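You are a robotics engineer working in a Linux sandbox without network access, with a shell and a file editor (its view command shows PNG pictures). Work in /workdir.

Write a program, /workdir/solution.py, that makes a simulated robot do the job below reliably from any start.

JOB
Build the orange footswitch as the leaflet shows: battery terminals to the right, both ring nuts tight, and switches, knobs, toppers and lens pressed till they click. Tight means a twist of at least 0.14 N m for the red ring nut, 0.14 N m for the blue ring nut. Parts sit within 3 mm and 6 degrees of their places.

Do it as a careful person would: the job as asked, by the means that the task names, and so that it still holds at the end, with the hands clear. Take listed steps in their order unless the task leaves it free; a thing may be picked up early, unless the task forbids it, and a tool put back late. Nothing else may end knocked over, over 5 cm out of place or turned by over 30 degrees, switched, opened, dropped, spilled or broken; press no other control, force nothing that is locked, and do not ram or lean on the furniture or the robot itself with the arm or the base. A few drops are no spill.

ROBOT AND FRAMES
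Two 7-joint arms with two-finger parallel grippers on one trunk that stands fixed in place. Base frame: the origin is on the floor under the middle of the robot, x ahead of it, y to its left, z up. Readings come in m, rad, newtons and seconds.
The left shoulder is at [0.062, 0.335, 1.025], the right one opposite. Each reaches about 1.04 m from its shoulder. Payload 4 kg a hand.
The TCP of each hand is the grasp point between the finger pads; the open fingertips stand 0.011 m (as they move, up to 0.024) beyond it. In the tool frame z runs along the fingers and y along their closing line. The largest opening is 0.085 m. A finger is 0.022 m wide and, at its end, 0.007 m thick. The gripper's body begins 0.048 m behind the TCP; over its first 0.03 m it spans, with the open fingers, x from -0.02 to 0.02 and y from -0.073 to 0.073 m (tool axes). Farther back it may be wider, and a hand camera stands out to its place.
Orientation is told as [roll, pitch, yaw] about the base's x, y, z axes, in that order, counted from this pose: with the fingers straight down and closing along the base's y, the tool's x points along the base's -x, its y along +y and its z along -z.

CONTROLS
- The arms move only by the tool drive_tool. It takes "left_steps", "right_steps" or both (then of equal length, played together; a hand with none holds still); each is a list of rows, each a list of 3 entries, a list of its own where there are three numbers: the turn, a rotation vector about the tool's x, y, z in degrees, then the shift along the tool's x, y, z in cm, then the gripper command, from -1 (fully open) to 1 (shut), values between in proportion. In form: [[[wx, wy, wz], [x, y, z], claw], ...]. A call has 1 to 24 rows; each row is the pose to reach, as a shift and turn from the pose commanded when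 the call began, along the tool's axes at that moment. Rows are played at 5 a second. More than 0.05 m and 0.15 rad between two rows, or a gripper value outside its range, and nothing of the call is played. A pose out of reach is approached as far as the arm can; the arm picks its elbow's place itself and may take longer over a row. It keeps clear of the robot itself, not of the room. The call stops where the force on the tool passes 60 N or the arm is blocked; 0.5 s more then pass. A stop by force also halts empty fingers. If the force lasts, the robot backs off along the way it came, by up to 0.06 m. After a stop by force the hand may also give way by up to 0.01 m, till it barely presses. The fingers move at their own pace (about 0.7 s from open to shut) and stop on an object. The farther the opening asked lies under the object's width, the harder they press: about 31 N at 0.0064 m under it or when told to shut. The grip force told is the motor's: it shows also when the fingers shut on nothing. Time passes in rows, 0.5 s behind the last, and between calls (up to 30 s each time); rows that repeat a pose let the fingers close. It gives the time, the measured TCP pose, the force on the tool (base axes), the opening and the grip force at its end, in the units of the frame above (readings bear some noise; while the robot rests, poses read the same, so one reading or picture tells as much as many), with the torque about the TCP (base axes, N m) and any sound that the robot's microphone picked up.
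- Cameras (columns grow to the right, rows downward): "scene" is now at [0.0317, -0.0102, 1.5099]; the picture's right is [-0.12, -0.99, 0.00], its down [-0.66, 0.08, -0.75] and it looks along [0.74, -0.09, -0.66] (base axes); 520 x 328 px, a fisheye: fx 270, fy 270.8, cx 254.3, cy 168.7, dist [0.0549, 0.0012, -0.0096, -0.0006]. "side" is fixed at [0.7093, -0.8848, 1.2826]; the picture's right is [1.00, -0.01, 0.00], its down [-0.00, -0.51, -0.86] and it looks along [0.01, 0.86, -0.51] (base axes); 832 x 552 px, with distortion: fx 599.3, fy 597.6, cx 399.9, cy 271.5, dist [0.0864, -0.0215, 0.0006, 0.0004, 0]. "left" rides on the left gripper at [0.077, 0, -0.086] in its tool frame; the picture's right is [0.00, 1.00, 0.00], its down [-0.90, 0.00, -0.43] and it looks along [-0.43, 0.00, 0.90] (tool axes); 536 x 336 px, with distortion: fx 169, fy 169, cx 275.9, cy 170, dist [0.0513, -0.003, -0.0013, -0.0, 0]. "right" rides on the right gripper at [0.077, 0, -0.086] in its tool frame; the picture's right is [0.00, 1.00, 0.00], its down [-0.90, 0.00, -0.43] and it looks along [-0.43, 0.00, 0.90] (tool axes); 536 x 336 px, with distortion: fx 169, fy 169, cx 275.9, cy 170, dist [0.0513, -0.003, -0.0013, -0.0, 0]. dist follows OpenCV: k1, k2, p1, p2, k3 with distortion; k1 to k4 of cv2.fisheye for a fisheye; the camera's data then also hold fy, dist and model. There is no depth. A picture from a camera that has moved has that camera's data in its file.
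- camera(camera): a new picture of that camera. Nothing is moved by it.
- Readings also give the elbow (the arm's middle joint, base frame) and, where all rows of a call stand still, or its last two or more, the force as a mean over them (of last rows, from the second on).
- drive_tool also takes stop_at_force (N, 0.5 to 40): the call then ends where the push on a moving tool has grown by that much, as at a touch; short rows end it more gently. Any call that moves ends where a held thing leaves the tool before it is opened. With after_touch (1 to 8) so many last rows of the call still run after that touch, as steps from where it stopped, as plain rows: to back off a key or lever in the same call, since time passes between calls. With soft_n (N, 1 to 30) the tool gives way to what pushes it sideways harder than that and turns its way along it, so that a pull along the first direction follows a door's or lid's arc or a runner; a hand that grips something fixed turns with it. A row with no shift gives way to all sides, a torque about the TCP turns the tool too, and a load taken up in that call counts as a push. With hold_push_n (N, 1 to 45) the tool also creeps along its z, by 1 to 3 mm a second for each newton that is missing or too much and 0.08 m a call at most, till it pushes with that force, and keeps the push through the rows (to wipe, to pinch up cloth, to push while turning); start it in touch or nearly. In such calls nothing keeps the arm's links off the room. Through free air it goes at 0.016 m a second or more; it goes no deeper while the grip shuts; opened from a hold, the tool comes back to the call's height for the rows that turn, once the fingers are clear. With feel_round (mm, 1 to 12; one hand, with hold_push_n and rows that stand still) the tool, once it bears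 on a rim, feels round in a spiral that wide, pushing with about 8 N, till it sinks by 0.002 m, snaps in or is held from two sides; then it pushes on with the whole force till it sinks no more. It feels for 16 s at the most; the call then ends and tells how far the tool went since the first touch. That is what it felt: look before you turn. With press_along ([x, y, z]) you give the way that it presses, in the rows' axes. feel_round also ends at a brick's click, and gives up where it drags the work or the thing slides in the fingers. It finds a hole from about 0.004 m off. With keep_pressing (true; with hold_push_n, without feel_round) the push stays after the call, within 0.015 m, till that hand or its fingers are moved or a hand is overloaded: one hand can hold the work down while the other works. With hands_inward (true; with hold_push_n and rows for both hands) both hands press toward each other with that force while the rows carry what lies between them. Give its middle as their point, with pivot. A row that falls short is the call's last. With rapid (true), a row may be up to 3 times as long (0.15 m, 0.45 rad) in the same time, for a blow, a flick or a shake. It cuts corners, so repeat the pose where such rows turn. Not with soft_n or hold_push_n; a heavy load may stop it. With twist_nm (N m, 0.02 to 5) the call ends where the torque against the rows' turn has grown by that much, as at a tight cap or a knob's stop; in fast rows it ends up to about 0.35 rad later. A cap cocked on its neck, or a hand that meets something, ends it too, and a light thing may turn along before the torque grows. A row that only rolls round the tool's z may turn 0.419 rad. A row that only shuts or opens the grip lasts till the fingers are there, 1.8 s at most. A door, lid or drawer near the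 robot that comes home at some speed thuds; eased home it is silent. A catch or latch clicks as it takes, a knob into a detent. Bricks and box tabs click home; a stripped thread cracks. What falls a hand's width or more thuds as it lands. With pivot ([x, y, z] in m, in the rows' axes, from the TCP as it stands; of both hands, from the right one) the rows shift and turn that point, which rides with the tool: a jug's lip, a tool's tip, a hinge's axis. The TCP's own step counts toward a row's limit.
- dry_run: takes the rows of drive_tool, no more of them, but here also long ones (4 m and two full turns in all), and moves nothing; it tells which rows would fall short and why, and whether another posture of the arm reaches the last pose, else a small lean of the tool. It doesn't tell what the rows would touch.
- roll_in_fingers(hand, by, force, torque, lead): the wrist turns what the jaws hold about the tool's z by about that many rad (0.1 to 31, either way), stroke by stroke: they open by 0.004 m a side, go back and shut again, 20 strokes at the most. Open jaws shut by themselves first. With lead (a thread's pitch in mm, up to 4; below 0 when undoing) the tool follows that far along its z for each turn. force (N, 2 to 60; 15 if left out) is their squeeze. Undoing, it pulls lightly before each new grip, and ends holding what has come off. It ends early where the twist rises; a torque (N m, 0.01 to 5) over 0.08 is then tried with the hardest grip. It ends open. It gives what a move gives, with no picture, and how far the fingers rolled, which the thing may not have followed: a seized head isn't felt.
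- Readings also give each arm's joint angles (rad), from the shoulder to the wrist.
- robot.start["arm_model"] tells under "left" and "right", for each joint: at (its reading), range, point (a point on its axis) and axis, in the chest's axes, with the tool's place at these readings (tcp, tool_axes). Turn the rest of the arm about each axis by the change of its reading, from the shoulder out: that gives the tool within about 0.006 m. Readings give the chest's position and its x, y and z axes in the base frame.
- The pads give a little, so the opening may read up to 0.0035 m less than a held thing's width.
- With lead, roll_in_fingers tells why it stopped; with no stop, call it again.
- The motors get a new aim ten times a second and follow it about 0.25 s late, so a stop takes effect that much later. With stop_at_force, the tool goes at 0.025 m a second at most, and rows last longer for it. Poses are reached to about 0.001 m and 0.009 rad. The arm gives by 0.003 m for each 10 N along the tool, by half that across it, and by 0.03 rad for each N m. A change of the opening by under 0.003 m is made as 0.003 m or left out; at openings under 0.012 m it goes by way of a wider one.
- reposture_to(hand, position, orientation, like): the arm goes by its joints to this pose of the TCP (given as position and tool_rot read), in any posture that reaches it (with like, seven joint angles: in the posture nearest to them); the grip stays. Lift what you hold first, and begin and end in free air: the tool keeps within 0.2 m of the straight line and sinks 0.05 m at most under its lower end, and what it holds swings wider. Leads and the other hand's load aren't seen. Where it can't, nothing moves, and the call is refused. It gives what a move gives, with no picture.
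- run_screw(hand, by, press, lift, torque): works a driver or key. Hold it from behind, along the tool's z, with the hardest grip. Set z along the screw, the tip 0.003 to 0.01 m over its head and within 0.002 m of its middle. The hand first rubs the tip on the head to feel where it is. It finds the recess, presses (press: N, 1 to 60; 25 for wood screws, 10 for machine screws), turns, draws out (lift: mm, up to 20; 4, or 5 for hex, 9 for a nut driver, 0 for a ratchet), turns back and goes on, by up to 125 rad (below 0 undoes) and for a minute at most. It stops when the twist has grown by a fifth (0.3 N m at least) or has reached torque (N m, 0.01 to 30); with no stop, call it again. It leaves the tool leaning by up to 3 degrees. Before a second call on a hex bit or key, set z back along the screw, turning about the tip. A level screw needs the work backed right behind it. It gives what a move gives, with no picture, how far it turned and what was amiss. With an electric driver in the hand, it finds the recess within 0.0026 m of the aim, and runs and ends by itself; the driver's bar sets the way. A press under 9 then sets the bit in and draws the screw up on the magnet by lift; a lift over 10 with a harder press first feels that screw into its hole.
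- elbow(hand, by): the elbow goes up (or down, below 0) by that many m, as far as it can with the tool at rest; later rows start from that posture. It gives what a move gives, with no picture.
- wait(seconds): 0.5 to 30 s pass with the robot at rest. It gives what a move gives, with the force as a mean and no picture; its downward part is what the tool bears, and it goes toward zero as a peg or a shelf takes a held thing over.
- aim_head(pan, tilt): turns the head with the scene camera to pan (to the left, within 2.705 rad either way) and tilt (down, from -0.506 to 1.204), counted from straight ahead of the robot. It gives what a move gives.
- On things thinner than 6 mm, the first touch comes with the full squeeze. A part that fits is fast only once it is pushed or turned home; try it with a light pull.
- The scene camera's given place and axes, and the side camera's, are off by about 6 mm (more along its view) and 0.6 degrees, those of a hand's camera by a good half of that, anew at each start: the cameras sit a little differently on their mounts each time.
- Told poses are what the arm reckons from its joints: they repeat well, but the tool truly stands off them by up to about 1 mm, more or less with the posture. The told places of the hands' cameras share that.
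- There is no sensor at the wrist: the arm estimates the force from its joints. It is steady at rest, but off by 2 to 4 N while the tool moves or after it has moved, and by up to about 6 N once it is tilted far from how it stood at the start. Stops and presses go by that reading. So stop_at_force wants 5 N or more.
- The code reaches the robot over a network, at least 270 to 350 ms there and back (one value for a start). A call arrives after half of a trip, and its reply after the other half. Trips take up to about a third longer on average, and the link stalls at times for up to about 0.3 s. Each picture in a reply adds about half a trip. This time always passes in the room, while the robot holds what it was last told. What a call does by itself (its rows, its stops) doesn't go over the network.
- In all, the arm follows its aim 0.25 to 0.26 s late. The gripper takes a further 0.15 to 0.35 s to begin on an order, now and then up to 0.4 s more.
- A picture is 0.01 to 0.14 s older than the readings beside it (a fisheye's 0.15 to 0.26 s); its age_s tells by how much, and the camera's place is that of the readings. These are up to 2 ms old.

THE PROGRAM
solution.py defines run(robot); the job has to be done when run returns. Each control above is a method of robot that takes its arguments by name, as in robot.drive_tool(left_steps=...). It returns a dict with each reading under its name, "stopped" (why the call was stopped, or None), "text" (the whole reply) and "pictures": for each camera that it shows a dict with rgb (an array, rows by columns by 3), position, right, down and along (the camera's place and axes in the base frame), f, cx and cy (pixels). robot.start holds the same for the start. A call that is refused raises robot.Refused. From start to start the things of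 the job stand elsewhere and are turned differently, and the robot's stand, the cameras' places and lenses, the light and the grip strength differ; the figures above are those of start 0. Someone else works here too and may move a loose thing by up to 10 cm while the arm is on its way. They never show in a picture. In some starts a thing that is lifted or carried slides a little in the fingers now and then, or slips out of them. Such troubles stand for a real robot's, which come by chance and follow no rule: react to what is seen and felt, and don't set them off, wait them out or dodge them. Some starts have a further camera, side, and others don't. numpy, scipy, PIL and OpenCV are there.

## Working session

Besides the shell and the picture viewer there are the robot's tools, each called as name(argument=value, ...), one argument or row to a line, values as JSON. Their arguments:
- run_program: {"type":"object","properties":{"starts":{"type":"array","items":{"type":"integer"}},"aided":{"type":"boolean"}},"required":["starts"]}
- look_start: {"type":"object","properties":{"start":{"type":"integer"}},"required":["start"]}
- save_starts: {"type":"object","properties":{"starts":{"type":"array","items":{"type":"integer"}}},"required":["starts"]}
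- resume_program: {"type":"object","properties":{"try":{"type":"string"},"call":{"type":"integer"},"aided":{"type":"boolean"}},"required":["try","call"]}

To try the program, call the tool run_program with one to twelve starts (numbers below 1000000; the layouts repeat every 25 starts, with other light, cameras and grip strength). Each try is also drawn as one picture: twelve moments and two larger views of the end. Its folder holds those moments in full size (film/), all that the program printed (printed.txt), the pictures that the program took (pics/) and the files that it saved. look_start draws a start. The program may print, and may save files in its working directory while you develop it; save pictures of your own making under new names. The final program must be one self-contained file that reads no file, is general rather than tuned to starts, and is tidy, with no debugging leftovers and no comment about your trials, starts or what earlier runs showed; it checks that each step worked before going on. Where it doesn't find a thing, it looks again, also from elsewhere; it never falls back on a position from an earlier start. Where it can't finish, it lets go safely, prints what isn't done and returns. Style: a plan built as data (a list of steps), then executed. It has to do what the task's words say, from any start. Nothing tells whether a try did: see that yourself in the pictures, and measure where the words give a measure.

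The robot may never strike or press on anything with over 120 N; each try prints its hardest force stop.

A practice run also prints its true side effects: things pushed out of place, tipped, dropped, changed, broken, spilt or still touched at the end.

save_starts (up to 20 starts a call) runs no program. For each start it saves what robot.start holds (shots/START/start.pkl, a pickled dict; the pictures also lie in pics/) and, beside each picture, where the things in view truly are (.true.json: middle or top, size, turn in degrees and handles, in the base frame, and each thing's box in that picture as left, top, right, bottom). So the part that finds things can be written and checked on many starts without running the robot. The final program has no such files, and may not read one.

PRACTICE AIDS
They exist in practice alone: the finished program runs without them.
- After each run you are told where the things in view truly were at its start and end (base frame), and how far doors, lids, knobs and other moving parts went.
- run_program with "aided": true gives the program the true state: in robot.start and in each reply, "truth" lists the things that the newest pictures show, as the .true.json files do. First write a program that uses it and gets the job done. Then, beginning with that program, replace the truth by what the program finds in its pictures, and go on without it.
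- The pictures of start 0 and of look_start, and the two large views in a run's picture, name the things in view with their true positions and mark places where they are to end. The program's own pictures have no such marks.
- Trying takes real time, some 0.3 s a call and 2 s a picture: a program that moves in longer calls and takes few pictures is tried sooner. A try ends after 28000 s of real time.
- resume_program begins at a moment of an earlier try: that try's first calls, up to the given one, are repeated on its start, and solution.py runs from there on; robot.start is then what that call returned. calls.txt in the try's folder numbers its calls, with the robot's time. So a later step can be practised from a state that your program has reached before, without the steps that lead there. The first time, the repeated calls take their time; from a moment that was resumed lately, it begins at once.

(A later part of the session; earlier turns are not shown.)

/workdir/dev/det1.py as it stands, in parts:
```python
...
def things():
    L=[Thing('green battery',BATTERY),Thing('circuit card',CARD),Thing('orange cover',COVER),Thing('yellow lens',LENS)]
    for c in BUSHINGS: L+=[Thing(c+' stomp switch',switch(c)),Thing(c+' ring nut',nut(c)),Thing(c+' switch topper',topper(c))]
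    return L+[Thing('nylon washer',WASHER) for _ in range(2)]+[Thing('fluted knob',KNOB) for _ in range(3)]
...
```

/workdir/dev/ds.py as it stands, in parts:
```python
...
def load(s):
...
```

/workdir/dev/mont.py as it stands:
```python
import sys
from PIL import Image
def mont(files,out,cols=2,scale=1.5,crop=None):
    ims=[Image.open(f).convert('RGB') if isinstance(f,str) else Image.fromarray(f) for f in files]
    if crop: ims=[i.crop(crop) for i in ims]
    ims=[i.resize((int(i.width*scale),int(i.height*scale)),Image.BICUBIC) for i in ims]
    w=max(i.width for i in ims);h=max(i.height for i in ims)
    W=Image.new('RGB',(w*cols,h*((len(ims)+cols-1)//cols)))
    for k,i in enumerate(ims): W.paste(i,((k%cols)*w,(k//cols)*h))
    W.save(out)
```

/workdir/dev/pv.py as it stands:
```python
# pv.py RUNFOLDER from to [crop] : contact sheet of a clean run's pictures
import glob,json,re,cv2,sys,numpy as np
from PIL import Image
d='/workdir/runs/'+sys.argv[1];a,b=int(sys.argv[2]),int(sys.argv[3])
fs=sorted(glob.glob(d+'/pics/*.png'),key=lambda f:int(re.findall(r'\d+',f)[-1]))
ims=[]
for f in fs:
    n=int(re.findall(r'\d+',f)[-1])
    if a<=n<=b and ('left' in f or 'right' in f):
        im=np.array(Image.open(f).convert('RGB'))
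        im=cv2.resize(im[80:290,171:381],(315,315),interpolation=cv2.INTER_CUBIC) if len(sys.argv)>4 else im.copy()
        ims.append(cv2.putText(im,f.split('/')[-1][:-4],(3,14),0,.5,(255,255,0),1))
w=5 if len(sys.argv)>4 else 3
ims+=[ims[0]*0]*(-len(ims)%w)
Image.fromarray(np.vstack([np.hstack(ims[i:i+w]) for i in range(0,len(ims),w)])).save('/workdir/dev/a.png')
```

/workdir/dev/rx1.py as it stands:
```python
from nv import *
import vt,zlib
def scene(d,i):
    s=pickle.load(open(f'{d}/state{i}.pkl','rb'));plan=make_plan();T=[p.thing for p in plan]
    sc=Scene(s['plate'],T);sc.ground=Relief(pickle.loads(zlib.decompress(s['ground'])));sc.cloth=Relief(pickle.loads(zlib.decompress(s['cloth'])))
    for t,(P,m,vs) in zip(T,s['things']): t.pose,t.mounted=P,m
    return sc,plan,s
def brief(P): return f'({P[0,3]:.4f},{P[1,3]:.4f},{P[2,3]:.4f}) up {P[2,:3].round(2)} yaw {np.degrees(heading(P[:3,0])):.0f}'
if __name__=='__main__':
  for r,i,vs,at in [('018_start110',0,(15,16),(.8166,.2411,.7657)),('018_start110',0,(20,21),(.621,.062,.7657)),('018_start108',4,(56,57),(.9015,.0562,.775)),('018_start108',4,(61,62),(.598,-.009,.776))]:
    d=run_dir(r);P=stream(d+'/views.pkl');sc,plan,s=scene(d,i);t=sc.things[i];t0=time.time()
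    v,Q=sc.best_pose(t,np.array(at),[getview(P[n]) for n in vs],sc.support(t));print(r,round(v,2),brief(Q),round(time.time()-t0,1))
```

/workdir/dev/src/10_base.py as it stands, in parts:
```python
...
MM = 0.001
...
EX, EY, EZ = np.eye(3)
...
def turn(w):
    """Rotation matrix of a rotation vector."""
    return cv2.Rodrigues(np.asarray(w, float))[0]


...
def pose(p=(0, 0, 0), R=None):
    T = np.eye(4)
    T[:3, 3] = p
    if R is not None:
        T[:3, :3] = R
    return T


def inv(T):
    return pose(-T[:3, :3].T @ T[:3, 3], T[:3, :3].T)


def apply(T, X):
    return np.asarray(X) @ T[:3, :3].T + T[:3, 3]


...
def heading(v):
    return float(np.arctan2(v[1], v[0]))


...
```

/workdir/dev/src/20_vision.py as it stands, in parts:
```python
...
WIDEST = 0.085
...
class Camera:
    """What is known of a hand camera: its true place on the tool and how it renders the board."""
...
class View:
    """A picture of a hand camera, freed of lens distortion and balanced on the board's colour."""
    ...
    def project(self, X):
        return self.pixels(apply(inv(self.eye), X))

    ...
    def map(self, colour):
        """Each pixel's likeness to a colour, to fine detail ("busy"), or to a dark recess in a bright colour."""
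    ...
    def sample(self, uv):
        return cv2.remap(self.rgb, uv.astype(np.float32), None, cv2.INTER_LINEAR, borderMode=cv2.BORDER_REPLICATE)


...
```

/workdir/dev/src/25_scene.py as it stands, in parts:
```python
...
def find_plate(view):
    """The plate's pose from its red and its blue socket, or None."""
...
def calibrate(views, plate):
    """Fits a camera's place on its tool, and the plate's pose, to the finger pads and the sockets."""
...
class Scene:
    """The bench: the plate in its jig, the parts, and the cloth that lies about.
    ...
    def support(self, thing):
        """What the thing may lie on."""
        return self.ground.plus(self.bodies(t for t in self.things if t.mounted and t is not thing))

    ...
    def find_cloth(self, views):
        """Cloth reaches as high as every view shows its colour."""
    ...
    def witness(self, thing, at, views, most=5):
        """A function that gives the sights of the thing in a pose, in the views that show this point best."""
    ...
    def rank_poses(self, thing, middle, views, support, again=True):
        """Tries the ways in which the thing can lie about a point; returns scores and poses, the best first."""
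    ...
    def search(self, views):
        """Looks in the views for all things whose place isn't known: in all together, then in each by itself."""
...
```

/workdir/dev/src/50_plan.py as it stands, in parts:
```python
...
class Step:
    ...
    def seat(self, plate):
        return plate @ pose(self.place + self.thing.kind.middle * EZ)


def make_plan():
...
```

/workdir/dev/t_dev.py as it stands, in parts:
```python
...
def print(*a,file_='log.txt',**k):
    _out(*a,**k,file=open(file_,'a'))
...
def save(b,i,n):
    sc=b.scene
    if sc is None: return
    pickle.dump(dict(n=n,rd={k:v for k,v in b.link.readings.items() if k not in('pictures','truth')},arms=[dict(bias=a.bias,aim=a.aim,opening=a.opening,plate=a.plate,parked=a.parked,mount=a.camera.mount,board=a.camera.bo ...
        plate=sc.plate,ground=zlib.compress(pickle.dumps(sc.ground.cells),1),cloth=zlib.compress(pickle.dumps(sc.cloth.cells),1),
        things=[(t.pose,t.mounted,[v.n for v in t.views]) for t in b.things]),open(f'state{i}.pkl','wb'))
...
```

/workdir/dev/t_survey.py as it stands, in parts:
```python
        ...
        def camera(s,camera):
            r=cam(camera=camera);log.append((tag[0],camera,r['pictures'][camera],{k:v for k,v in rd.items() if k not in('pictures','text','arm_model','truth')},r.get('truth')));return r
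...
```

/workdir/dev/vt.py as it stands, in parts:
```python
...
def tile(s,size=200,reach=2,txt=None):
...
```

```bash
cd /workdir; cat runs/032_start10014/printed.txt | head -60; ls runs/032_start10014; cat dev/src/15_shapes*
```

```text
Setback with the battery: the battery slipped in the fingers
Setback with the knob: the fingers met something at the knob
Setback with the knob: the knob isn't to be made out
Setback with the knob: the knob isn't to be made out
Setback with the knob: the knob isn't to be made out
Setback with the knob: the knob isn't to be made out
Setback with the knob: the knob isn't to be made out
Setback with the knob: the knob isn't to be made out
Setback with the knob: the fingers met something at the knob
Not done: press the knob, press the red topper, press the blue topper, press the lens
calls.txt
film
film.png
pics
printed.txt
solution.py


# ------------------------------------------------------------------ the shapes of things (mm)

class Piece:
    """A convex piece of a thing. It has a colour, or is known by its fine detail ("busy"), or is neither."""

    def __init__(self, corners, colour=None, bore=0):
        self.corners, self.colour, self.bore = corners, colour, bore


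class Kind:
    """A rigid shape, upright as it goes into the footswitch, with its origin `middle` over its foot.

    It looks the same after each of `spins` turns about its z. `rests` are the ways it can lie, each
    given by the direction in it that then points up. It counts as upright unless
    another rest scores better by `steady`. Some things are supplied on a `stand`.
    """

    def __init__(self, pieces, middle=0.0, spins=1, rests=(EZ,), steady=0.02, stand=()):
        self.middle, self.spins, self.steady = middle * MM, spins, steady
        self.rests = [unit(up) for up in rests]
        self.stand = [corners - self.middle * EZ for corners in stand]
        self.pieces = [Piece(p.corners - self.middle * EZ, p.colour, p.bore) for p in pieces]
        self.colour = pieces[0].colour
        self.corners = np.vstack([p.corners for p in self.pieces])
        self.radius = np.linalg.norm(self.corners, axis=1).max()
        self.bores = [[barrel((p.bore, z / MM)) for z in (p.corners[:, 2].min(), p.corners[:, 2].max())]
                      if p.bore else [] for p in self.pieces]

    def skin(self):
        return np.vstack([skin(p.corners, max(2 * MM, self.radius / 25)) for p in self.pieces])

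    def apart(self, P, Q):
        """The angle between two poses of the shape, leaving out the turns that make no difference."""
        M = P[:3, :3].T @ Q[:3, :3]
        spin = np.arctan2(M[1, 0] - M[0, 1], M[0, 0] + M[1, 1])
        return np.hypot(angle(M[:, 2], EZ), wrap(spin, 2 * np.pi / self.spins))

    def lowest(self, R):
        return (self.corners @ R[2]).min()


def leaning(degrees):
    return np.array([np.sin(degrees * DEG), 0, np.cos(degrees * DEG)])


def spot(diameter, z, at=(0, 0)):
    return barrel((diameter, z), (diameter, z + 0.05), at=at, sides=12)


def switch(colour):
    return Kind([Piece(box(20.5, 20.5, (0, 18.5)), colour), Piece(box(20.5, 20.5, (18.5, 20.5))),
                 Piece(barrel((11.5, 20.5), (11.5, 35), sides=12), "busy"),
                 Piece(barrel((9, 35), (9, 50), sides=12), "busy")], 10.25, 4, (EZ, EX))


def nut(colour):
    return Kind([Piece(barrel((23.7, 0), (23.7, 8)), colour, bore=12)], 4, 24, (EZ, EX))


def topper(colour):
    return Kind([Piece(barrel((21.6, 8), (21.6, 10.5), (20, 11.5)), colour), Piece(barrel((20, 0), (20, 8)), colour),
                 Piece(spot(11, -0.05), "recess")], 6, 24, (EZ, -EZ, leaning(80)))


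SHAFTS = [(-28, 8), (0, 8), (28, 8)]
BUSHINGS = {"red": (-68, 0), "blue": (68, 0)}
LED = (0, -14)

BATTERY = Kind([Piece(np.vstack([box((-24.3, 21.4), 26, (1, 15)), box((-23, 20.5), 23.5, (0, 16.4))]), "green"),
                Piece(box((9.3, 21.4), 25.6, (16.4, 16.45)), "cap"), Piece(box((9.3, 21.4), 23.5, (-0.05, 0)), "cap"),
                Piece(box((21.4, 24.5), 19, (5, 12)))], 8.5, 1, (EZ, EY, -EY, EX))
WIDE_TERMINAL = barrel((7, 22), at=(6.35, 0))[:, [2, 0, 1]]
CARD = Kind([Piece(box(86, 44, (0, 1.6)), "green"), Piece(barrel((5.5, 1.6), (5.5, 27), at=LED, sides=8))]
            + [Piece(barrel((16, 1.6), (16, 13), at=at, sides=12), "busy") for at in SHAFTS]
            + [Piece(barrel((6, 13), (6, 32), at=at, sides=8)) for at in SHAFTS], 0.8,
            stand=[box((x - 4, x + 4), 57, (-8, 0)) for x in (-20, 20)])
COVER = Kind([Piece(np.vstack([box(185, 56.6, (0, 36)), box(182, 53.6, (38.2, 38.3)), box(179, 50.6, (38.9, 39))]),
                    "orange"),
              Piece(spot(6.5, 39, LED), "hole")]
             + [Piece(spot(7.5, 39, at), "hole") for at in SHAFTS]
             + [Piece(spot(13, 39, at), "hole") for at in BUSHINGS.values()], 19.5, 1, (EZ, EY, -EY, -EZ), 0.1)
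LID = Kind(COVER.pieces[:1])
WASHER = Kind([Piece(barrel((27, 0), (27, 2)), "white", bore=13)], 1, 24, stand=[box(8, 32, (-8, 0))])
KNOB = Kind([Piece(barrel((19, 0), (19, 16), (17, 18)), "dark"), Piece(barrel((13.4, 18), (13.4, 18.05)), "cap")],
            9, 24, (EZ, -EZ, EX))
LENS = Kind([Piece(barrel((11.8, 0), (12.6, 9), (11, 11), (7, 12.4), (2, 13)), "yellow"),
             Piece(spot(6, -0.05), "recess")], 6.3, 24, (EZ, EX, leaning(117), leaning(155), -EZ))
PLATE = Kind([Piece(box((x - 14, x + 14), 28, (4, 21)), colour) for colour, (x, _) in BUSHINGS.items()])

# Fixed things around the plate, in its frame: x to the right, y away from the robot, z over the board.
TABLE_DROP, STAND_HEIGHT = 12 * MM, 8 * MM
BOARD = box((-405, 400), (-148, 132), (-12, 0))
FIXTURES = ([box(206, 72, (0, 3))] + [piece.corners for piece in PLATE.pieces]
            + [box(sorted((76 * side, 115 * side)), 96, (0, 9)) for side in (1, -1)]
            + [box(sorted((12 * side, 27 * side)), 33, (0, 13)) for side in (1, -1)]
            + [barrel((8, 0), (8, 31 if y < 0 else 24), at=(x, y), sides=8) for x in (-36, 36) for y in (-14.5, 14.5)])
```

```bash
cd /workdir/dev; cat nv.py | head -40; cat vt.py 2>/dev/null | head -30; cat mk.sh build.py; ls ../runs/032_start10014/pics | grep png | wc -l; sed -n '670,720p' ../runs/032_start10014/calls.txt | cut -c1-200
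```

```text
from vt import *
from PIL import Image
def stream(p):
    f=open(p,'rb');o=[]
    while True:
        try:o.append(pickle.load(f))
        except EOFError:return o
KINDS={s.thing.name:s.thing.kind for s in make_plan()};KINDS['plate']=PLATE;KINDS['lid']=LID
def getview(p):
    c=Camera();c.mount,c.board=p[3],p[4];return View(p[0],c,p[2])
def run_dir(r): return glob.glob(f'/workdir/runs/{int(r):03d}_*')[0] if r.isdigit() else '/workdir/runs/'+r
if __name__=='__main__':
    d=run_dir(sys.argv[1]);P=stream(d+'/views.pkl')
    if sys.argv[2]=='v':   # raw views
        ims=[cv2.putText(P[int(n)][0]['rgb'].copy(),n,(3,14),0,.5,(255,255,0),1) for n in sys.argv[3:]]
        if len(ims)==1: ims=[cv2.resize(ims[0],None,fx=2,fy=2,interpolation=cv2.INTER_CUBIC)];w=1
        else: w=2
    elif sys.argv[2]=='c':   # crops about the fingers
        ims=[cv2.putText(cv2.resize(P[int(n)][0]['rgb'][120:290,191:361],(400,400),interpolation=cv2.INTER_CUBIC),n,(3,14),0,.5,(255,255,0),1) for n in sys.argv[3:]];w=3
    else:
        ims=[];w=5
        for tag,n,name,T,free in stream(d+'/notes.pkl'):
            if sys.argv[2] not in(tag,'all') or (sys.argv[3:] and not any(a in name or a==str(n) for a in sys.argv[3:])): continue
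            v=getview(P[n]);free=np.unpackbits(free)[:v.free.size].reshape(v.free.shape)>0
            ims.append(tile(Sight(v,KINDS[name],inv(v.camera.mount)@T if tag=='held' else inv(v.eye)@T,free),240,txt=f'{n} {tag} {name}'))
    w=min(w,len(ims));ims+=[ims[0]*0]*(-len(ims)%w)
    Image.fromarray(np.vstack([np.hstack(ims[i:i+w]) for i in range(0,len(ims),w)])).save('/workdir/dev/a.png')
import pickle,numpy as np,glob,sys,time
for f in sorted(glob.glob('/workdir/dev/src/*.py')): exec(compile(open(f).read(),f,'exec'))
np.set_printoptions(precision=2,suppress=True,linewidth=200)
from mont import mont
def tile(s,size=200,reach=2,txt=None):
    w,zoom,labels=s.draw();lo=np.array([w[1].start,w[0].start]);hi=np.array([w[1].stop,w[0].stop])
    c=(lo+hi)/2;r=max(hi-lo)/2+3;lo=c-r;sc=size/(2*r)
    M=np.array([[sc,0,-lo[0]*sc],[0,sc,-lo[1]*sc]])
    rgb=s.view.rgb*np.where(s.free,1,0.6)[...,None].astype(np.float32)
    im=(np.clip(cv2.warpAffine(rgb,M,(size,size),flags=cv2.INTER_CUBIC),0,1)**0.8*255).astype(np.uint8)
    for p in s.kind.pieces:
        if p.colour in('busy','recess',None): cv2.polylines(im,[cv2.convexHull(((s.pixels(p.corners)-lo)*sc).astype(np.int32))],True,(0,255,255),1)
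    for col,P,uv,n in s.borders():
        for q in uv: cv2.circle(im,tuple(np.round((q-lo)*sc).astype(int).tolist()),1,(0,255,0),-1)
    for q in s.match(reach)[0][:,3:5]: cv2.circle(im,tuple(np.round((q-lo)*sc).astype(int).tolist()),0,(255,0,255),-1)
    if txt: cv2.putText(im,txt,(2,12),0,.4,(0,0,0),1)
    return im
def rect(v,o,a,b,ra,rb,sc=6,grid=10,gam=0.75):
    """picture on the plane o + a*s + b*t (mm ranges), b upward"""
    s=np.arange(ra[0],ra[1],1/sc);t=np.arange(rb[1],rb[0],-1/sc);S,T=np.meshgrid(s,t)
    uv=v.project(np.array(o)+(S[...,None]*np.array(a)+T[...,None]*np.array(b))*MM).astype(np.float32)
    im=(np.clip(cv2.remap(v.rgb,uv[...,0],uv[...,1],cv2.INTER_CUBIC),0,1)**gam*255).astype(np.uint8);g=im.copy()
    for k in range(int(np.ceil(ra[0]/grid))*grid,int(ra[1]),grid):
        x=int((k-ra[0])*sc);cv2.line(g,(x,0),(x,len(t)),(0,255,255),1);cv2.putText(im,str(k),(x+1,10),0,.35,(0,0,0),1);cv2.putText(g,str(k),(x+1,10),0,.35,(0,0,0),1)
    for k in range(int(np.ceil(rb[0]/grid))*grid,int(rb[1]),grid):
        y=int((rb[1]-k)*sc);cv2.line(g,(0,y),(len(s),y),(0,255,255),1);cv2.putText(im,str(k),(1,y-1),0,.35,(0,0,0),1);cv2.putText(g,str(k),(1,y-1),0,.35,(0,0,0),1)
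    return cv2.addWeighted(im,.6,g,.4,0)
Scene.best_pose=lambda s,*a:s.rank_poses(*a)[0]
#!/bin/bash
# mk.sh UPTO [folder step]
cd /workdir/dev; python3 build.py 89 t_dev.py
if [ -n "$2" ]; then echo "RESUME=('$2',$3)" >> ../solution.py; python3 -c "import pickle;print('call',pickle.load(open('/workdir/runs/$2/state$3.pkl','rb'))['n'])"; else echo "RESUME=None" >> ../solution.py; fi
echo "UPTO=$1" >> ../solution.py; python3 -m pyflakes ../solution.py 2>/dev/null | head; python3 -c "import ast;ast.parse(open('/workdir/solution.py').read())"
import sys,glob
files=sorted(glob.glob('/workdir/dev/src/*.py'))
upto=sys.argv[1] if len(sys.argv)>1 else '99'
s=''.join(open(f).read() for f in files if f.split('/')[-1][:2]<=upto)
if len(sys.argv)<=2: s=''.join(l for l in s.splitlines(True) if not l.rstrip().endswith('#DBG'))
for e in sys.argv[2:]: s+='\n'+open(e).read()
open('/workdir/solution.py','w').write(s)
432
670 1746.3 s camera
671 1750.3 s drive_tool
672 1750.6 s camera
673 1755.2 s drive_tool
674 1756.6 s elbow
675 1757.7 s drive_tool
676 1761.7 s drive_tool
677 1762.1 s camera
678 1765.2 s drive_tool
679 1765.5 s camera
680 1770.2 s drive_tool
681 1770.6 s camera
682 1776.2 s drive_tool
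683 1778.4 s drive_tool
684 1780.0 s elbow
685 1781.1 s drive_tool
686 1781.5 s camera
687 1783.6 s elbow
688 1784.6 s drive_tool
689 1786.4 s drive_tool
690 1786.8 s camera
691 1790.9 s drive_tool
692 1792.4 s elbow
693 1793.5 s drive_tool
694 1793.8 s camera
695 1797.0 s drive_tool
696 1797.3 s camera
697 1800.8 s drive_tool
698 1801.3 s camera
699 1806.0 s drive_tool
700 1807.4 s elbow
701 1808.4 s drive_tool
702 1808.8 s camera
703 1813.6 s drive_tool
704 1815.8 s elbow
705 1816.8 s drive_tool
706 1817.2 s camera
707 1821.6 s drive_tool
708 1821.9 s camera
709 1826.7 s drive_tool
710 1828.0 s elbow
711 1829.0 s drive_tool
712 1829.4 s camera
713 1835.0 s drive_tool
714 1836.0 s drive_tool
715 1837.7 s elbow
716 1838.7 s drive_tool
717 1839.1 s camera
718 1841.4 s elbow
719 1842.4 s drive_tool
720 1846.0 s drive_tool
```

```bash
cd /workdir/dev; python3 pv.py 032_start10014 670 725; cat src/50_plan*; cat src/40_planner*
```

```text
# ------------------------------------------------------------------ the plan

class Step:
    """A step of the leaflet: the `action` ("lay", "press" or "screw") that mounts a part.

    `place` is where the part's foot ends, in mm in the plate's frame, and `entry` how much higher it
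    first meets its seat. `hides` is the earlier step whose part lies loose under this one.
    """

    def __init__(self, action, name, handling, place, entry, hides=None):
        self.action, self.thing, self.handling = action, Thing(name, handling.kind), handling
        self.place, self.entry, self.hides = np.array(place) * MM, entry * MM, hides
        self.setbacks = 0

    def seat(self, plate):
        return plate @ pose(self.place + self.thing.kind.middle * EZ)


def make_plan():
    battery = Handling(BATTERY, [(EY, 26), (EX, 49), (EZ, 17)], 4, slack=7)
    switches = {colour: Handling(switch(colour), [(EY, 20)], 7) for colour in BUSHINGS}
    card = Handling(CARD, [(EY, 44)], -5)
    cover = Handling(COVER, [(EY, 57)], 12, (0, 7, 14, 22, 32, 42, 52))
    washer = Handling(WASHER, [(EY, 27)], -6.5, (0, 7, 14), slack=9)
    nuts = {colour: Handling(nut(colour), [(EY, 24)], 1.5) for colour in BUSHINGS}
    knob = Handling(KNOB, [(EY, 19)], 4)
    toppers = {colour: Handling(topper(colour), [(EY, 22)], 3) for colour in BUSHINGS}
    lens = Handling(LENS, [(EY, 12)], 2.5, drop=5)
    lay_battery = Step("lay", "battery", battery, (0, 0, 3.5), 10)
    lay_card = Step("lay", "card", card, (0, 0, 24), 8, hides=lay_battery)
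    return [
        lay_battery,
        *[Step("press", f"{c} switch", switches[c], (*at, 16.5), 6) for c, at in BUSHINGS.items()],
        lay_card,
        Step("lay", "cover", cover, (0, 0, 3.5), 64, hides=lay_card),
        *[Step("lay", "washer", washer, (*at, 43), 24) for at in BUSHINGS.values()],
        *[Step("screw", f"{c} ring nut", nuts[c], (*at, 52), 15) for c, at in BUSHINGS.items()],
        *[Step("press", "knob", knob, (*at, 44), 13) for at in SHAFTS],
        *[Step("press", f"{c} topper", toppers[c], (*at, 58), 9) for c, at in BUSHINGS.items()],
        Step("press", "lens", lens, (*LED, 43), 9),
    ]


# ------------------------------------------------------------------ how to take things

# Points on the palm, the camera and the wrist. They lie too far apart to meet a thin obstacle unless it is widened.
BULK = np.vstack([skin(body, 18 * MM) for body in (
    finger_bodies(0)[-1], box((58, 98), 30, (-116, -78)), barrel((84, -95), (96, -190), sides=8))])


@functools.lru_cache(None)
def gripper_points(*openings):
    """Points on the whole gripper, with the fingers at these openings (mm)."""
    points = []
    for opening in openings:
        tip, link, knuckle = finger_bodies(opening * MM)[:3]
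        near = np.vstack([skin(tip, 3.5 * MM), skin(link, 6 * MM)])
        points.append(near[near[:, 2] > tip_depth(opening * MM) - 0.022])
    points = np.vstack(points + [skin(knuckle, 9 * MM)])
    return np.vstack([points, points * [1, -1, 1], BULK])


def overlap(T, points, relief):
    """How far each tool pose has to rise for these points of the tool to clear the relief."""
    rises = [np.zeros(0)]
    for done in range(0, len(T), 200):
        part = T[done:done + 200]
        X = points @ part[:, :3, :3].transpose(0, 2, 1) + part[:, None, :3, 3]
        rises.append((relief.at(X) - X[..., 2]).max(1))
    return np.concatenate(rises)


class Handling:
    """The grips for a kind of thing: tool poses in its frame, with the widths that the fingers meet.

    `across` lists the axes to close along and the widths there. With the thing upright, the
    fingertips stay `low` over its foot. It may be let go `slack` over its seat, and `drop` over
    the board when it is stood up.
    """

    def __init__(self, kind, across, low, tilts=(0, 7, 14, 22, 32), slack=1.5, drop=0):
        self.kind, self.slack, self.drop, grips = kind, slack * MM, drop * MM, []
        for axis, width in across:
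            for y in (axis, -axis)[:1 if kind.spins > 1 else 2]:
                ups = [up for up in np.vstack([np.eye(3), -np.eye(3)]) if abs(up @ y) < 0.5 and self.lies_on(up)]
                for up, tilt in itertools.product(ups, np.union1d(tilts, np.negative(tilts)) * DEG):
                    room = self.depth(up) - (low if up[2] > 0.5 else 2.5) * MM - 0.011 * abs(np.sin(tilt))
                    z = turn(tilt * y) @ -up
                    grips.append(self.grip(y, z, z * room / np.cos(tilt), width))
                for (a, b), lean in itertools.product(itertools.combinations(ups, 2), (24, 30, 37, 53, 60, 66)):
                    if abs(a @ b) < 0.5:
                        z = -(a * np.cos(lean * DEG) + b * np.sin(lean * DEG))
                        tip = sum(-up * (self.depth(up) - 1.5 * MM + self.drop * (up[2] > 0.5)
                                         - 0.011 * abs(np.cross(y, z) @ up)) for up in (a, b))
                        grips.append(self.grip(y, z, tip, width))
        self.tools, self.widths = (np.array(column) for column in zip(*grips))

    def risks(self, tools):
        """The cost of each grip, with the tool in these poses, if a round thing may be squeezed out of it."""
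        along = tools[..., :3, 2]
        past_middle = (tools[..., :3, 3] * along).sum(-1) + tip_depth(self.widths * MM)
        bite = past_middle + 0.7 * self.kind.middle * abs(along[..., 2])
        return np.maximum(4 - bite / MM, 0) ** 2 * (self.kind.spins == 24)

    def lies_on(self, up):
        return any(abs(up[2] - rest[2]) < 0.3 and (self.kind.spins > 1 or up @ rest > 0.9) for rest in self.kind.rests)

    def depth(self, up):
        return -(self.kind.corners @ up).min()

    @staticmethod
    def grip(y, z, tip, width):
        return pose(tip - tip_depth(width * MM) * z, np.c_[np.cross(y, z), y, z]), width


# A pick, and the tool's pose at the seat if the thing can go there in this grip.
Move = collections.namedtuple("Move", "arm width pick place")
# The costs of one more move, and of mounting a thing straight from an uncertain pose.
MOVE_COST, DOUBT = 10, 30
# How much wider than a thing the fingers may open (mm), and how far they may be skewed against its sides (degrees).
SPARES, SKEWS = (12, 8, 5), (0, -7, 7, -14, 14, -20, 20, -26, 26)


class Planner:
    """Finds the cheapest chain of picks and placings that brings a step's part to its seat.

    Tool poses that resemble the `shunned` ones cost more. `stops` are the poses in which the part can be
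    put down on the way, and `onward` tells what the rest of the chain costs from each.
    """

    def __init__(self, scene, arms, step, shunned):
        self.scene, self.arms, self.step, self.shunned = scene, arms, step, shunned
        self.handling, self.kind, self.here = step.handling, step.thing.kind, step.thing.pose
        self.hard = scene.obstacles(step.thing)
        self.near, self.broad = self.hard.widened(3), self.hard.widened(10)
        self.stops, self.onward = None, None

    def costs(self, poses, rise, strain, headroom=0.05, skews=(0,), grips=None):
        """For each pose, arm and grip: the cost of having the tool there, and the tool's pose.

        The tool may stand `rise` higher than the grip asks. `strain` is the cost of leaning it,
        and the arm must be able to go `headroom` up from there.
        """
        handling = self.handling
        tools, widths, risks = grips or (handling.tools, handling.widths, handling.risks(handling.tools))
        spins = np.array([spun(2 * np.pi * k / self.kind.spins) for k in range(self.kind.spins)])
        leans = np.array([pose(R=turn(skew * DEG * EX)) for skew in skews])
        tips = np.array([pose(EZ * (tip_depth(w * MM) - 0.008)) for w in widths])[:, None]
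        variants = spins[None, :, None] @ (tools[:, None] @ tips @ leans @ np.linalg.inv(tips))[:, None]
        T = (poses[:, None, None, None] @ variants).reshape(len(poses), len(tools), -1, 4, 4)
        tilt = np.degrees(np.arccos(np.clip(-T[..., 2, 2], -1, 1)))
        cost = strain * tilt ** 2 + 0.03 * np.tile(np.square(skews), len(spins)) + 20 * T[..., 2, 1] ** 2
        for bad in self.shunned:
            cost += 15 * ((np.linalg.norm(T[..., :3, :3] - bad[:3, :3], axis=(-2, -1)) < 0.5)
                          & (np.linalg.norm(T[..., :3, 3] - bad[:3, 3], axis=-1) < 0.04))
        sound = (tilt < 70) & (T[..., 2, 0] > -0.57) & (abs(T[..., 2, 1]) < 0.55)
        reached = np.zeros((len(self.arms),) + sound.shape, bool)
        for mask, arm in zip(reached, self.arms):
            raised = T[sound] + pose(headroom * EZ) - np.eye(4)
            mask[sound] = arm.reaches(T[sound]) & arm.reaches(raised, TRAVEL_REACH - MM)
        for width in np.unique(widths):
            chosen = reached.any(0) & (widths == width)[:, None]
            snug, wide = (gripper_points(width, width + spare) for spare in (SPARES[-1], SPARES[0]))
            need = np.maximum(overlap(T[chosen], snug, self.hard), overlap(T[chosen], BULK, self.broad))
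            need = np.maximum(need + 0.5 * MM, 0)
            close, cloth = ((overlap(T[chosen], wide, r) + 0.5 * MM - need) / MM for r in (self.near, self.scene.cloth))
            cost[chosen] += np.where(need > rise, np.inf, need / MM)
            cost[chosen] += np.clip(close, 0, 6) + 0.4 * np.clip(cloth, 0, 40)
            T[chosen, 2, 3] += need
        cost = np.where(reached, cost + risks[:, None], np.inf)
        if len(poses) == 1:
            cost += [0.3 * abs(arm.posture(T)[2] - arm.roll) for arm in self.arms]
        best = T[np.arange(len(poses))[:, None], np.arange(len(tools)), cost.argmin(-1)]
        return cost.min(-1).transpose(1, 0, 2), best.transpose(1, 0, 2, 3, 4)

    def on_board(self, P, margin):
        """Whether there is only bare board under the thing in this pose, and so many mm around it."""
        around = apply(P, self.kind.corners)[:, None] + barrel((2 * margin, 0), sides=8)
        return abs(self.hard.under(around.reshape(-1, 3)) - self.scene.level).max() < MM

    def find_stops(self, goal):
        """Poses in which the thing can be put down on free parts of the board."""
        kind, scene = self.kind, self.scene
        spots = apply(scene.plate, [[x * MM, y * MM, 0] for x in range(-360, 361, 40) for y in (-118, -98, -75, 75)])
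        detours = sum(np.linalg.norm(spots - P[:3, 3], axis=1) for P in (self.here, goal)) + abs(spots[:, 0] - 0.6)
        ups = [up for up in kind.rests if up[2] > 0.9 or abs(up[2]) < 0.3 and self.here[2, 2] < 0.7]
        axes = [scene.plate[:3, :3] @ turn(yaw * DEG * EZ) @ turn(swing(up, EZ))
                for up in ups for yaw in np.arange(0, 360 / (kind.spins if up[2] > 0.9 else 1), 22.5)]
        stops, used = [], []
        for spot in spots[np.argsort(detours)]:
            if len(used) < 10 and all(np.linalg.norm(spot - other) > 0.05 for other in used):
                poses = [pose(spot - kind.lowest(R) * EZ, R) for R in axes]
                fitting = [P for P in poses if self.on_board(P, 15)]
                stops += fitting
                used += [spot] * bool(fitting)
        return np.array(stops).reshape(-1, 4, 4)

    def by_stops(self, goal, end):
        """For each arm and grip: the cost of going on to the seat by way of one or more stops."""
        self.stops = self.find_stops(goal)
        if not len(self.stops):
            return np.inf
        cost, _ = self.costs(self.stops, self.handling.drop + 1.5 * MM, 0.0015)
        way = 8 * sum(np.linalg.norm((self.stops - P)[:, :3, 3], axis=1) for P in (self.here, goal))
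        via = np.inf
        for _ in range(3):
            self.onward = (cost + np.minimum(end, via)).min((1, 2)) + way + MOVE_COST
            via = (cost + self.onward[:, None, None]).min(0)
        return via

    def picks(self, skews=(0,)):
        """For each arm and grip: the cost of taking the thing where it lies, and the tool's pose."""
        kind, here = self.kind, self.here
        rise = max(0.3 * np.ptp(apply(here, kind.pieces[0].corners)[:, 2]), STAND_HEIGHT if kind.stand else 3 * MM)
        cost, tools = (a[0] for a in self.costs(here[None], rise, 0.0015, skews=skews))
        return cost + self.handling.risks(inv(here) @ tools), tools

    def first_move(self, straight=True):
        """The first move of the cheapest chain, if there is one. It leads `straight` to the seat only if allowed."""
        kind, here, goal = self.kind, self.here, self.step.seat(self.scene.plate)
        start, picks = self.picks()
        end, places = (a[0] for a in self.costs(goal[None], self.handling.slack, 0.02, self.step.entry + 0.025))
        certain = here[2, 2] > 0.995 and self.on_board(here, 1)
        total = start + end + DOUBT * (not certain) + 1000 * (not straight)
        if not kind.stand and total.min() > min(start.min(), 5) + MOVE_COST:
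            start, skewed = self.picks(SKEWS)
            roundabout = start + self.by_stops(goal, end)
            if roundabout.min() < total.min():
                total, picks, places = roundabout, skewed, np.full(total.shape, None)
        if not np.isfinite(total.min()):
            return None
        a, g = np.unravel_index(total.argmin(), total.shape)
        if DEBUG: print("plan cost", round(start[a, g], 1), round(total[a, g], 1), certain)  #DBG
        return Move(self.arms[a], self.handling.widths[g], picks[a, g], places[a, g])

    def stop_for(self, arm):
        """Where best to put down the thing as it is held: its pose there, and the tool's."""
        grips = inv(arm.load.held)[None], np.array([round(arm.width / MM)]), np.zeros(1)
        cost, tools = (a[:, self.arms.index(arm), 0]
                       for a in self.costs(self.stops, self.handling.drop + 5 * MM, 0.0015, grips=grips))
        n = (cost + self.onward).argmin()
        if not np.isfinite(cost[n]):
            raise Setback(f"no place to put the {self.step.thing.name} down was found")
        return self.stops[n], tools[n]
```

View /workdir/dev/a.png

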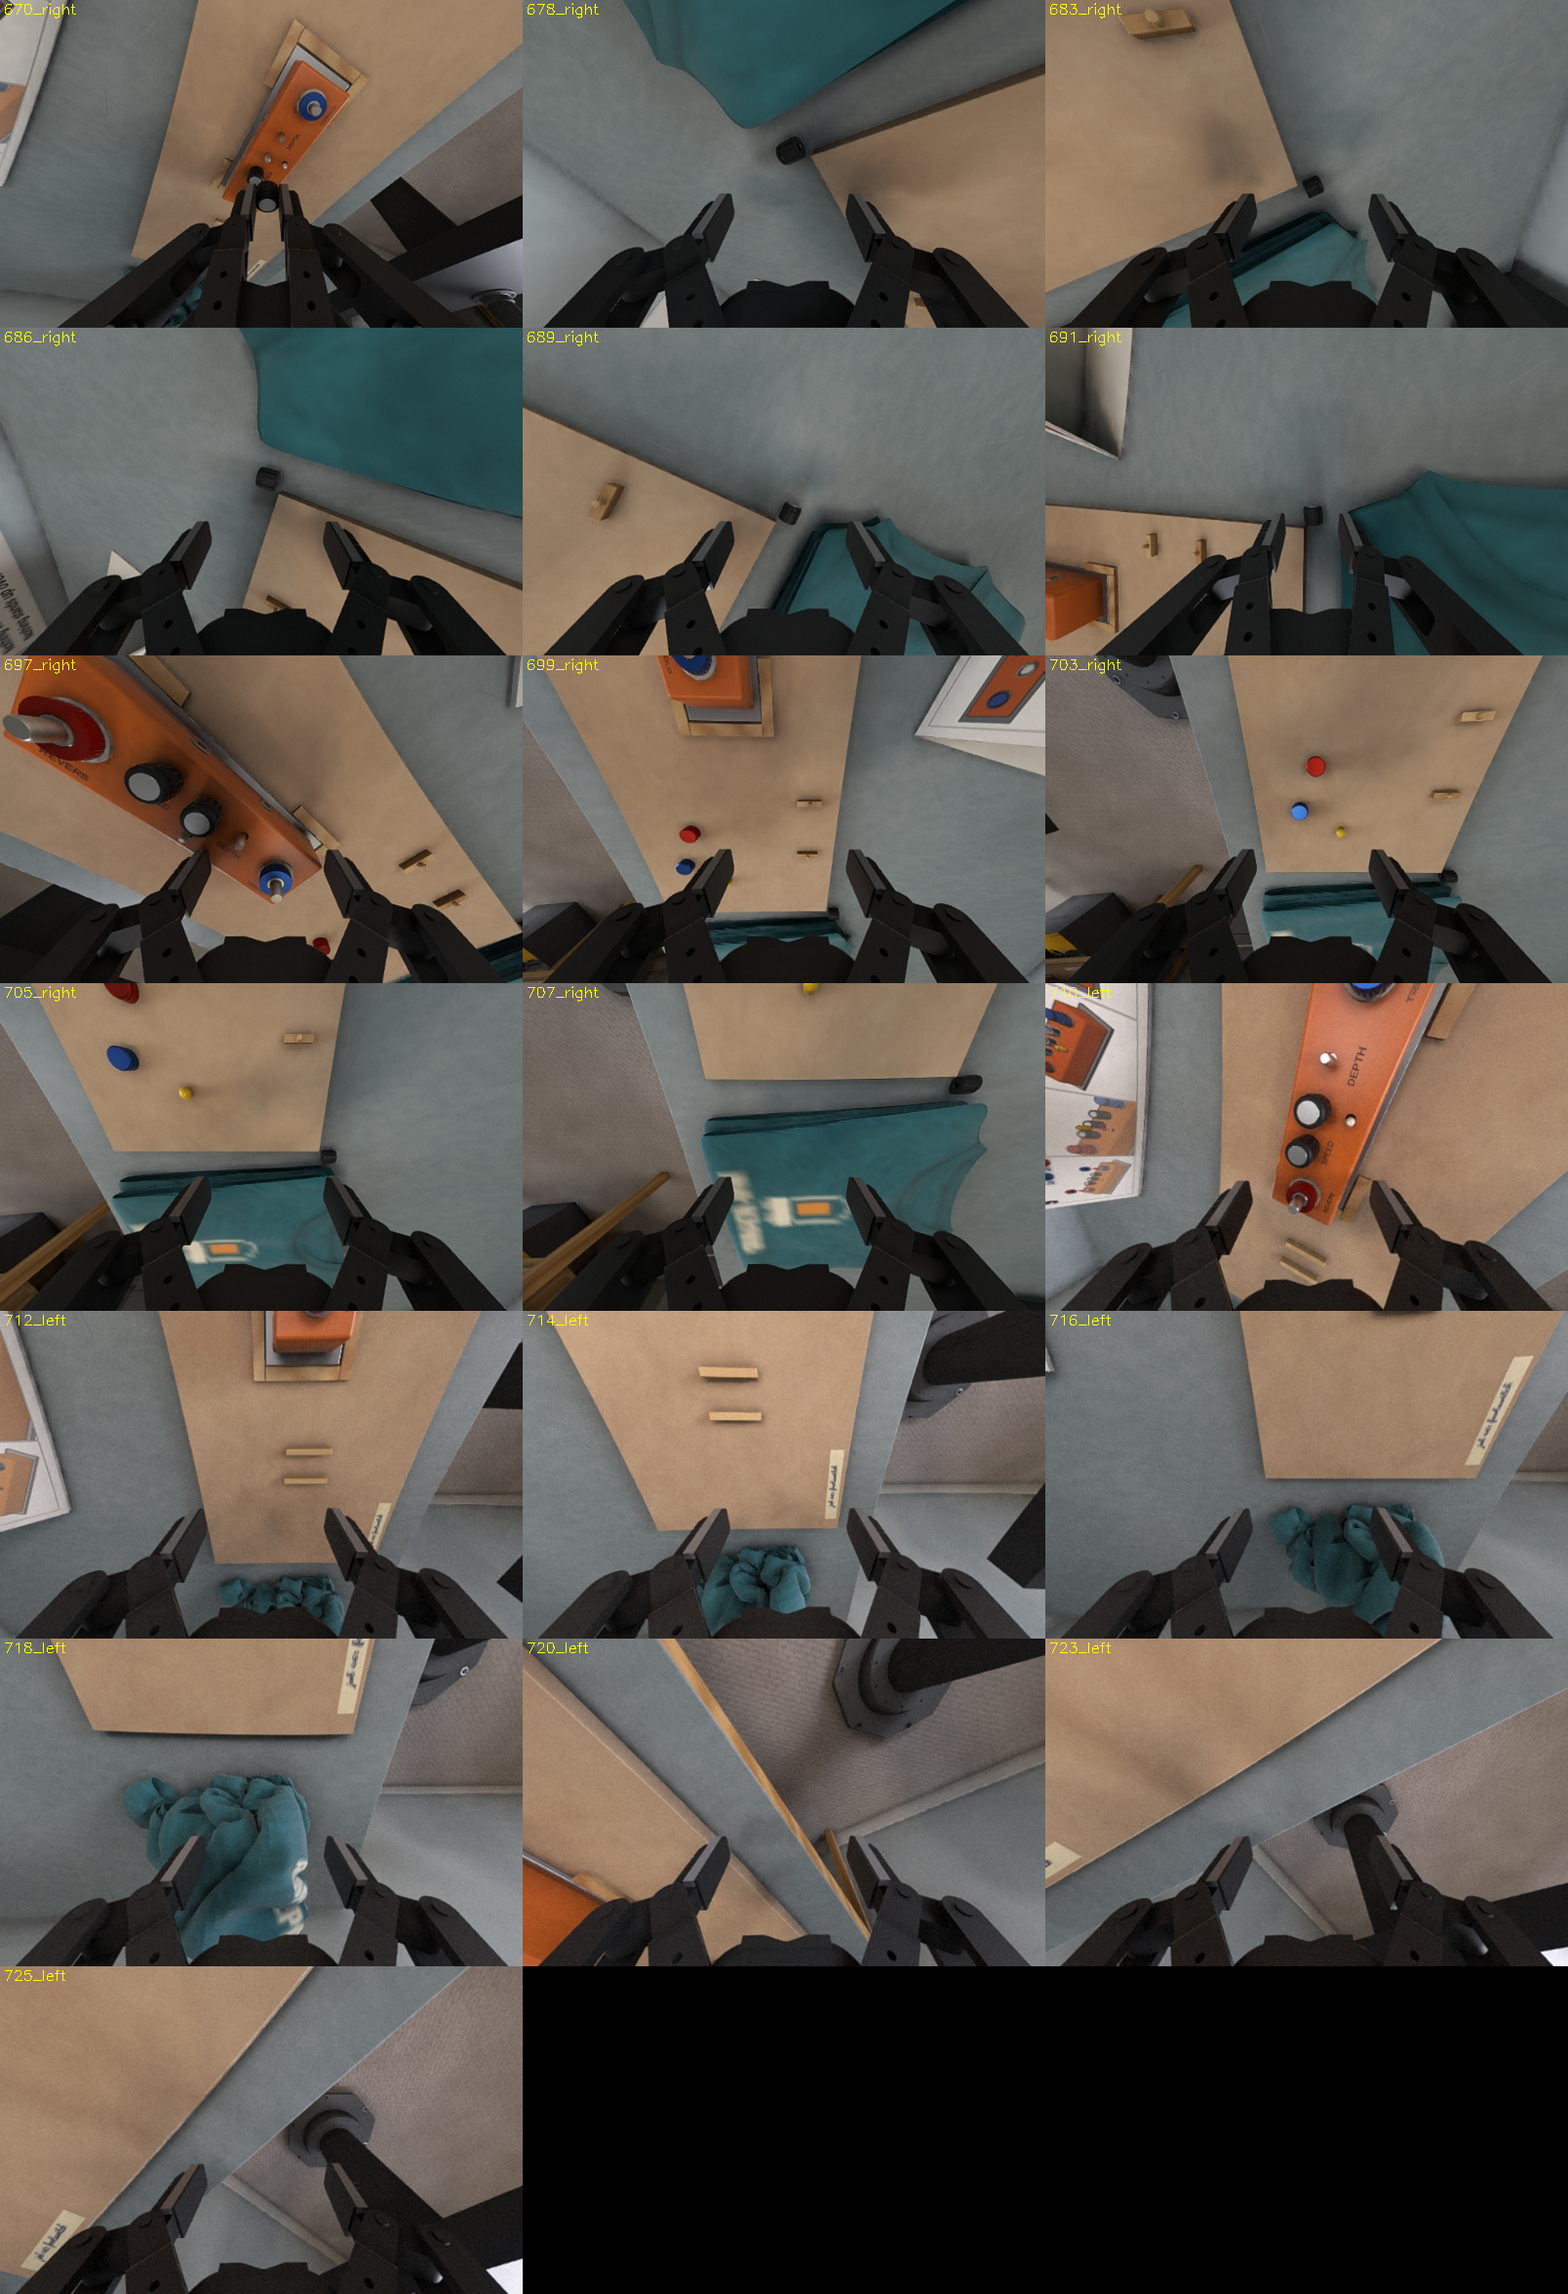

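```bash
cd /workdir/dev; cat > cl.py <<'EOF'
# loader for clean runs
from rx1 import *
import json,os
class Run:
    def __init__(s,name):
        s.d='/workdir/runs/'+name;s.cam={'left':Camera(),'right':Camera()};s.cache={}
    def pic(s,n):
        f=[f for f in glob.glob(f'{s.d}/pics/{n:03d}_*.png') if 'left' in f or 'right' in f][0]
        j=json.load(open(f[:-4]+'.json'));j['rgb']=np.array(Image.open(f).convert('RGB'))
        return j,('left' if 'left' in f else 'right')
    def view(s,n,w=WIDEST):
        if n not in s.cache:
            j,h=s.pic(n);s.cache[n]=View(j,s.cam[h],w);s.cache[n].n=n
        return s.cache[n]
    def ready(s,seek,right,left):
        plate=find_plate(s.view(seek));ps=[];views=[]
        for h,ns in (('right',right),('left',left)):
            seen=[s.view(n,w) for n,w in zip(ns,[.05,.025]+[WIDEST]*9)]
            s.cam[h].mount,P,share=calibrate(seen,plate);ps.append(P);views+=seen
        both=sum(ps);s.plan=make_plan();s.things=[p.thing for p in s.plan]
        s.scene=Scene(pose(both[:3,3]/2,turn(heading(both[:3,0])*EZ)),s.things);s.scene.find_cloth(views);s.views=views
        return s.scene
    def mount(s,k):
        for p in s.plan[:k]: p.thing.pose,p.thing.mounted=p.seat(s.scene.plate),True
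EOF
cat > k1.py <<'EOF'
from cl import *
r=Run('032_start10014');sc=r.ready(8,[11,13,16,18,20,23,25],[30,32,35,37,39,42,44])
print(brief(sc.plate));sc.search(r.views)
for t in sc.things: print(t.name,t.pose is not None and brief(t.pose))
r.mount(11);t=r.things[11]
for n in range(45,678):
    if glob.glob(f'{r.d}/pics/{n:03d}_right.png') and n>640: r.view(n)
vs=[];at=np.array([.84,-.509,.754])
for n in (678,683,686,689):
    vs.append(r.view(n))
    if len(vs)>1:
        t.pose=None;res=sc.rank_poses(t,at,vs,sc.support(t));print(n,[(round(v,2),brief(P)) for v,P in res[:3]])
P=res[0][1]
ims=[tile(s,240) for s in sc.witness(t,at,vs)(P)]
ims2=[cv2.resize((np.dstack([s.view.map('dark')]*3)*255).astype(np.uint8)[100:250,200:350],(240,240)) for s in sc.witness(t,at,vs)(P)]
Image.fromarray(np.vstack([np.hstack(ims),np.hstack(ims2)])).save('a.png')
print(apply(inv(sc.plate),P[:3,3])/MM)
for v in vs: 
    uv=v.project(at+np.array([[0,0,0],[.03,0,-.01],[0.02,-.02,-.01],[-.03,.04,0]]));print(v.sample(uv[None])[0].round(2).tolist(),v.camera.board)
EOF
python3 k1.py
```

```text
(0.6961,-0.1003,0.7572) up [0. 0. 1.] yaw -90
battery (0.7864,0.2536,0.7658) up [-0.  0.  1.] yaw -91
red switch (0.7499,0.3041,0.7660) up [ 0.9  -0.12 -0.41] yaw 84
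blue switch (0.6248,0.2814,0.7675) up [1. 0. 0.] yaw 46
card (0.6813,0.1088,0.7660) up [-0.  0.  1.] yaw -90
cover (0.8374,-0.0075,0.7749) up [-0.02 -0.32  0.95] yaw -86
washer (0.7867,-0.2898,0.7662) up [-0.  0.  1.] yaw -5
washer (0.7863,-0.3698,0.7662) up [-0.  0.  1.] yaw 0
red ring nut (0.6983,-0.2512,0.7612) up [-0.  0.  1.] yaw -1
blue ring nut (0.7331,-0.3658,0.7612) up [-0.  0.  1.] yaw -1
knob (0.7032,-0.4188,0.7662) up [-0.  0.  1.] yaw 3
knob (0.6823,-0.4747,0.7662) up [-0.  0.  1.] yaw 1
knob (0.8408,-0.5080,0.7546) up [0.99 0.13 0.  ] yaw 94
red topper (0.6267,-0.3334,0.7633) up [-0.  0.  1.] yaw -3
blue topper (0.6061,-0.3899,0.7633) up [-0.  0.  1.] yaw 1
lens (0.6610,-0.4218,0.7636) up [-0.  0.  1.] yaw 5
683 [(np.float64(0.62), '(0.8401,-0.5088,0.7546) up [0.99 0.13 0.  ] yaw 93'), (np.float64(0.62), '(0.8401,-0.5089,0.7546) up [ 0.99  0.13 -0.  ] yaw 93'), (np.float64(0.57), '(0.8397,-0.5105,0.7543) up [ 0.  0. -1.] yaw 167')]
686 [(np.float64(0.63), '(0.8400,-0.5090,0.7546) up [0.99 0.13 0.  ] yaw 95'), (np.float64(0.63), '(0.8400,-0.5090,0.7546) up [ 0.99  0.13 -0.  ] yaw 94'), (np.float64(0.59), '(0.8400,-0.5105,0.7543) up [ 0.  0. -1.] yaw -173')]
689 [(np.float64(0.62), '(0.8402,-0.5090,0.7546) up [0.99 0.13 0.  ] yaw 94'), (np.float64(0.59), '(0.8398,-0.5095,0.7543) up [ 0.  0. -1.] yaw 170'), (np.float64(0.57), '(0.8410,-0.5091,0.7529) up [ 0.96 -0.19 -0.18] yaw -132')]
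[408.84 143.54  -2.58]
[[0.15000000596046448, 0.14000000059604645, 0.14000000059604645], [0.5099999904632568, 0.5199999809265137, 0.47999998927116394], [0.5299999713897705, 0.550000011920929, 0.5099999904632568], [0.6299999952316284, 0.5199999809265137, 0.4099999964237213]] [0.59 0.49 0.4 ]
[[0.14000000059604645, 0.14000000059604645, 0.12999999523162842], [0.5899999737739563, 0.5899999737739563, 0.5400000214576721], [0.5199999809265137, 0.5199999809265137, 0.47999998927116394], [0.7900000214576721, 0.6499999761581421, 0.5]] [0.59 0.49 0.4 ]
[[0.20999999344348907, 0.20000000298023224, 0.1899999976158142], [0.6200000047683716, 0.6299999952316284, 0.5799999833106995], [0.6200000047683716, 0.6499999761581421, 0.6100000143051147], [0.7699999809265137, 0.6200000047683716, 0.47999998927116394]] [0.59 0.49 0.4 ]
[[0.18000000715255737, 0.17000000178813934, 0.1599999964237213], [0.5400000214576721, 0.550000011920929, 0.5099999904632568], [0.6399999856948853, 0.6499999761581421, 0.6000000238418579], [0.6899999976158142, 0.5600000023841858, 0.41999998688697815]] [0.59 0.49 0.4 ]
```

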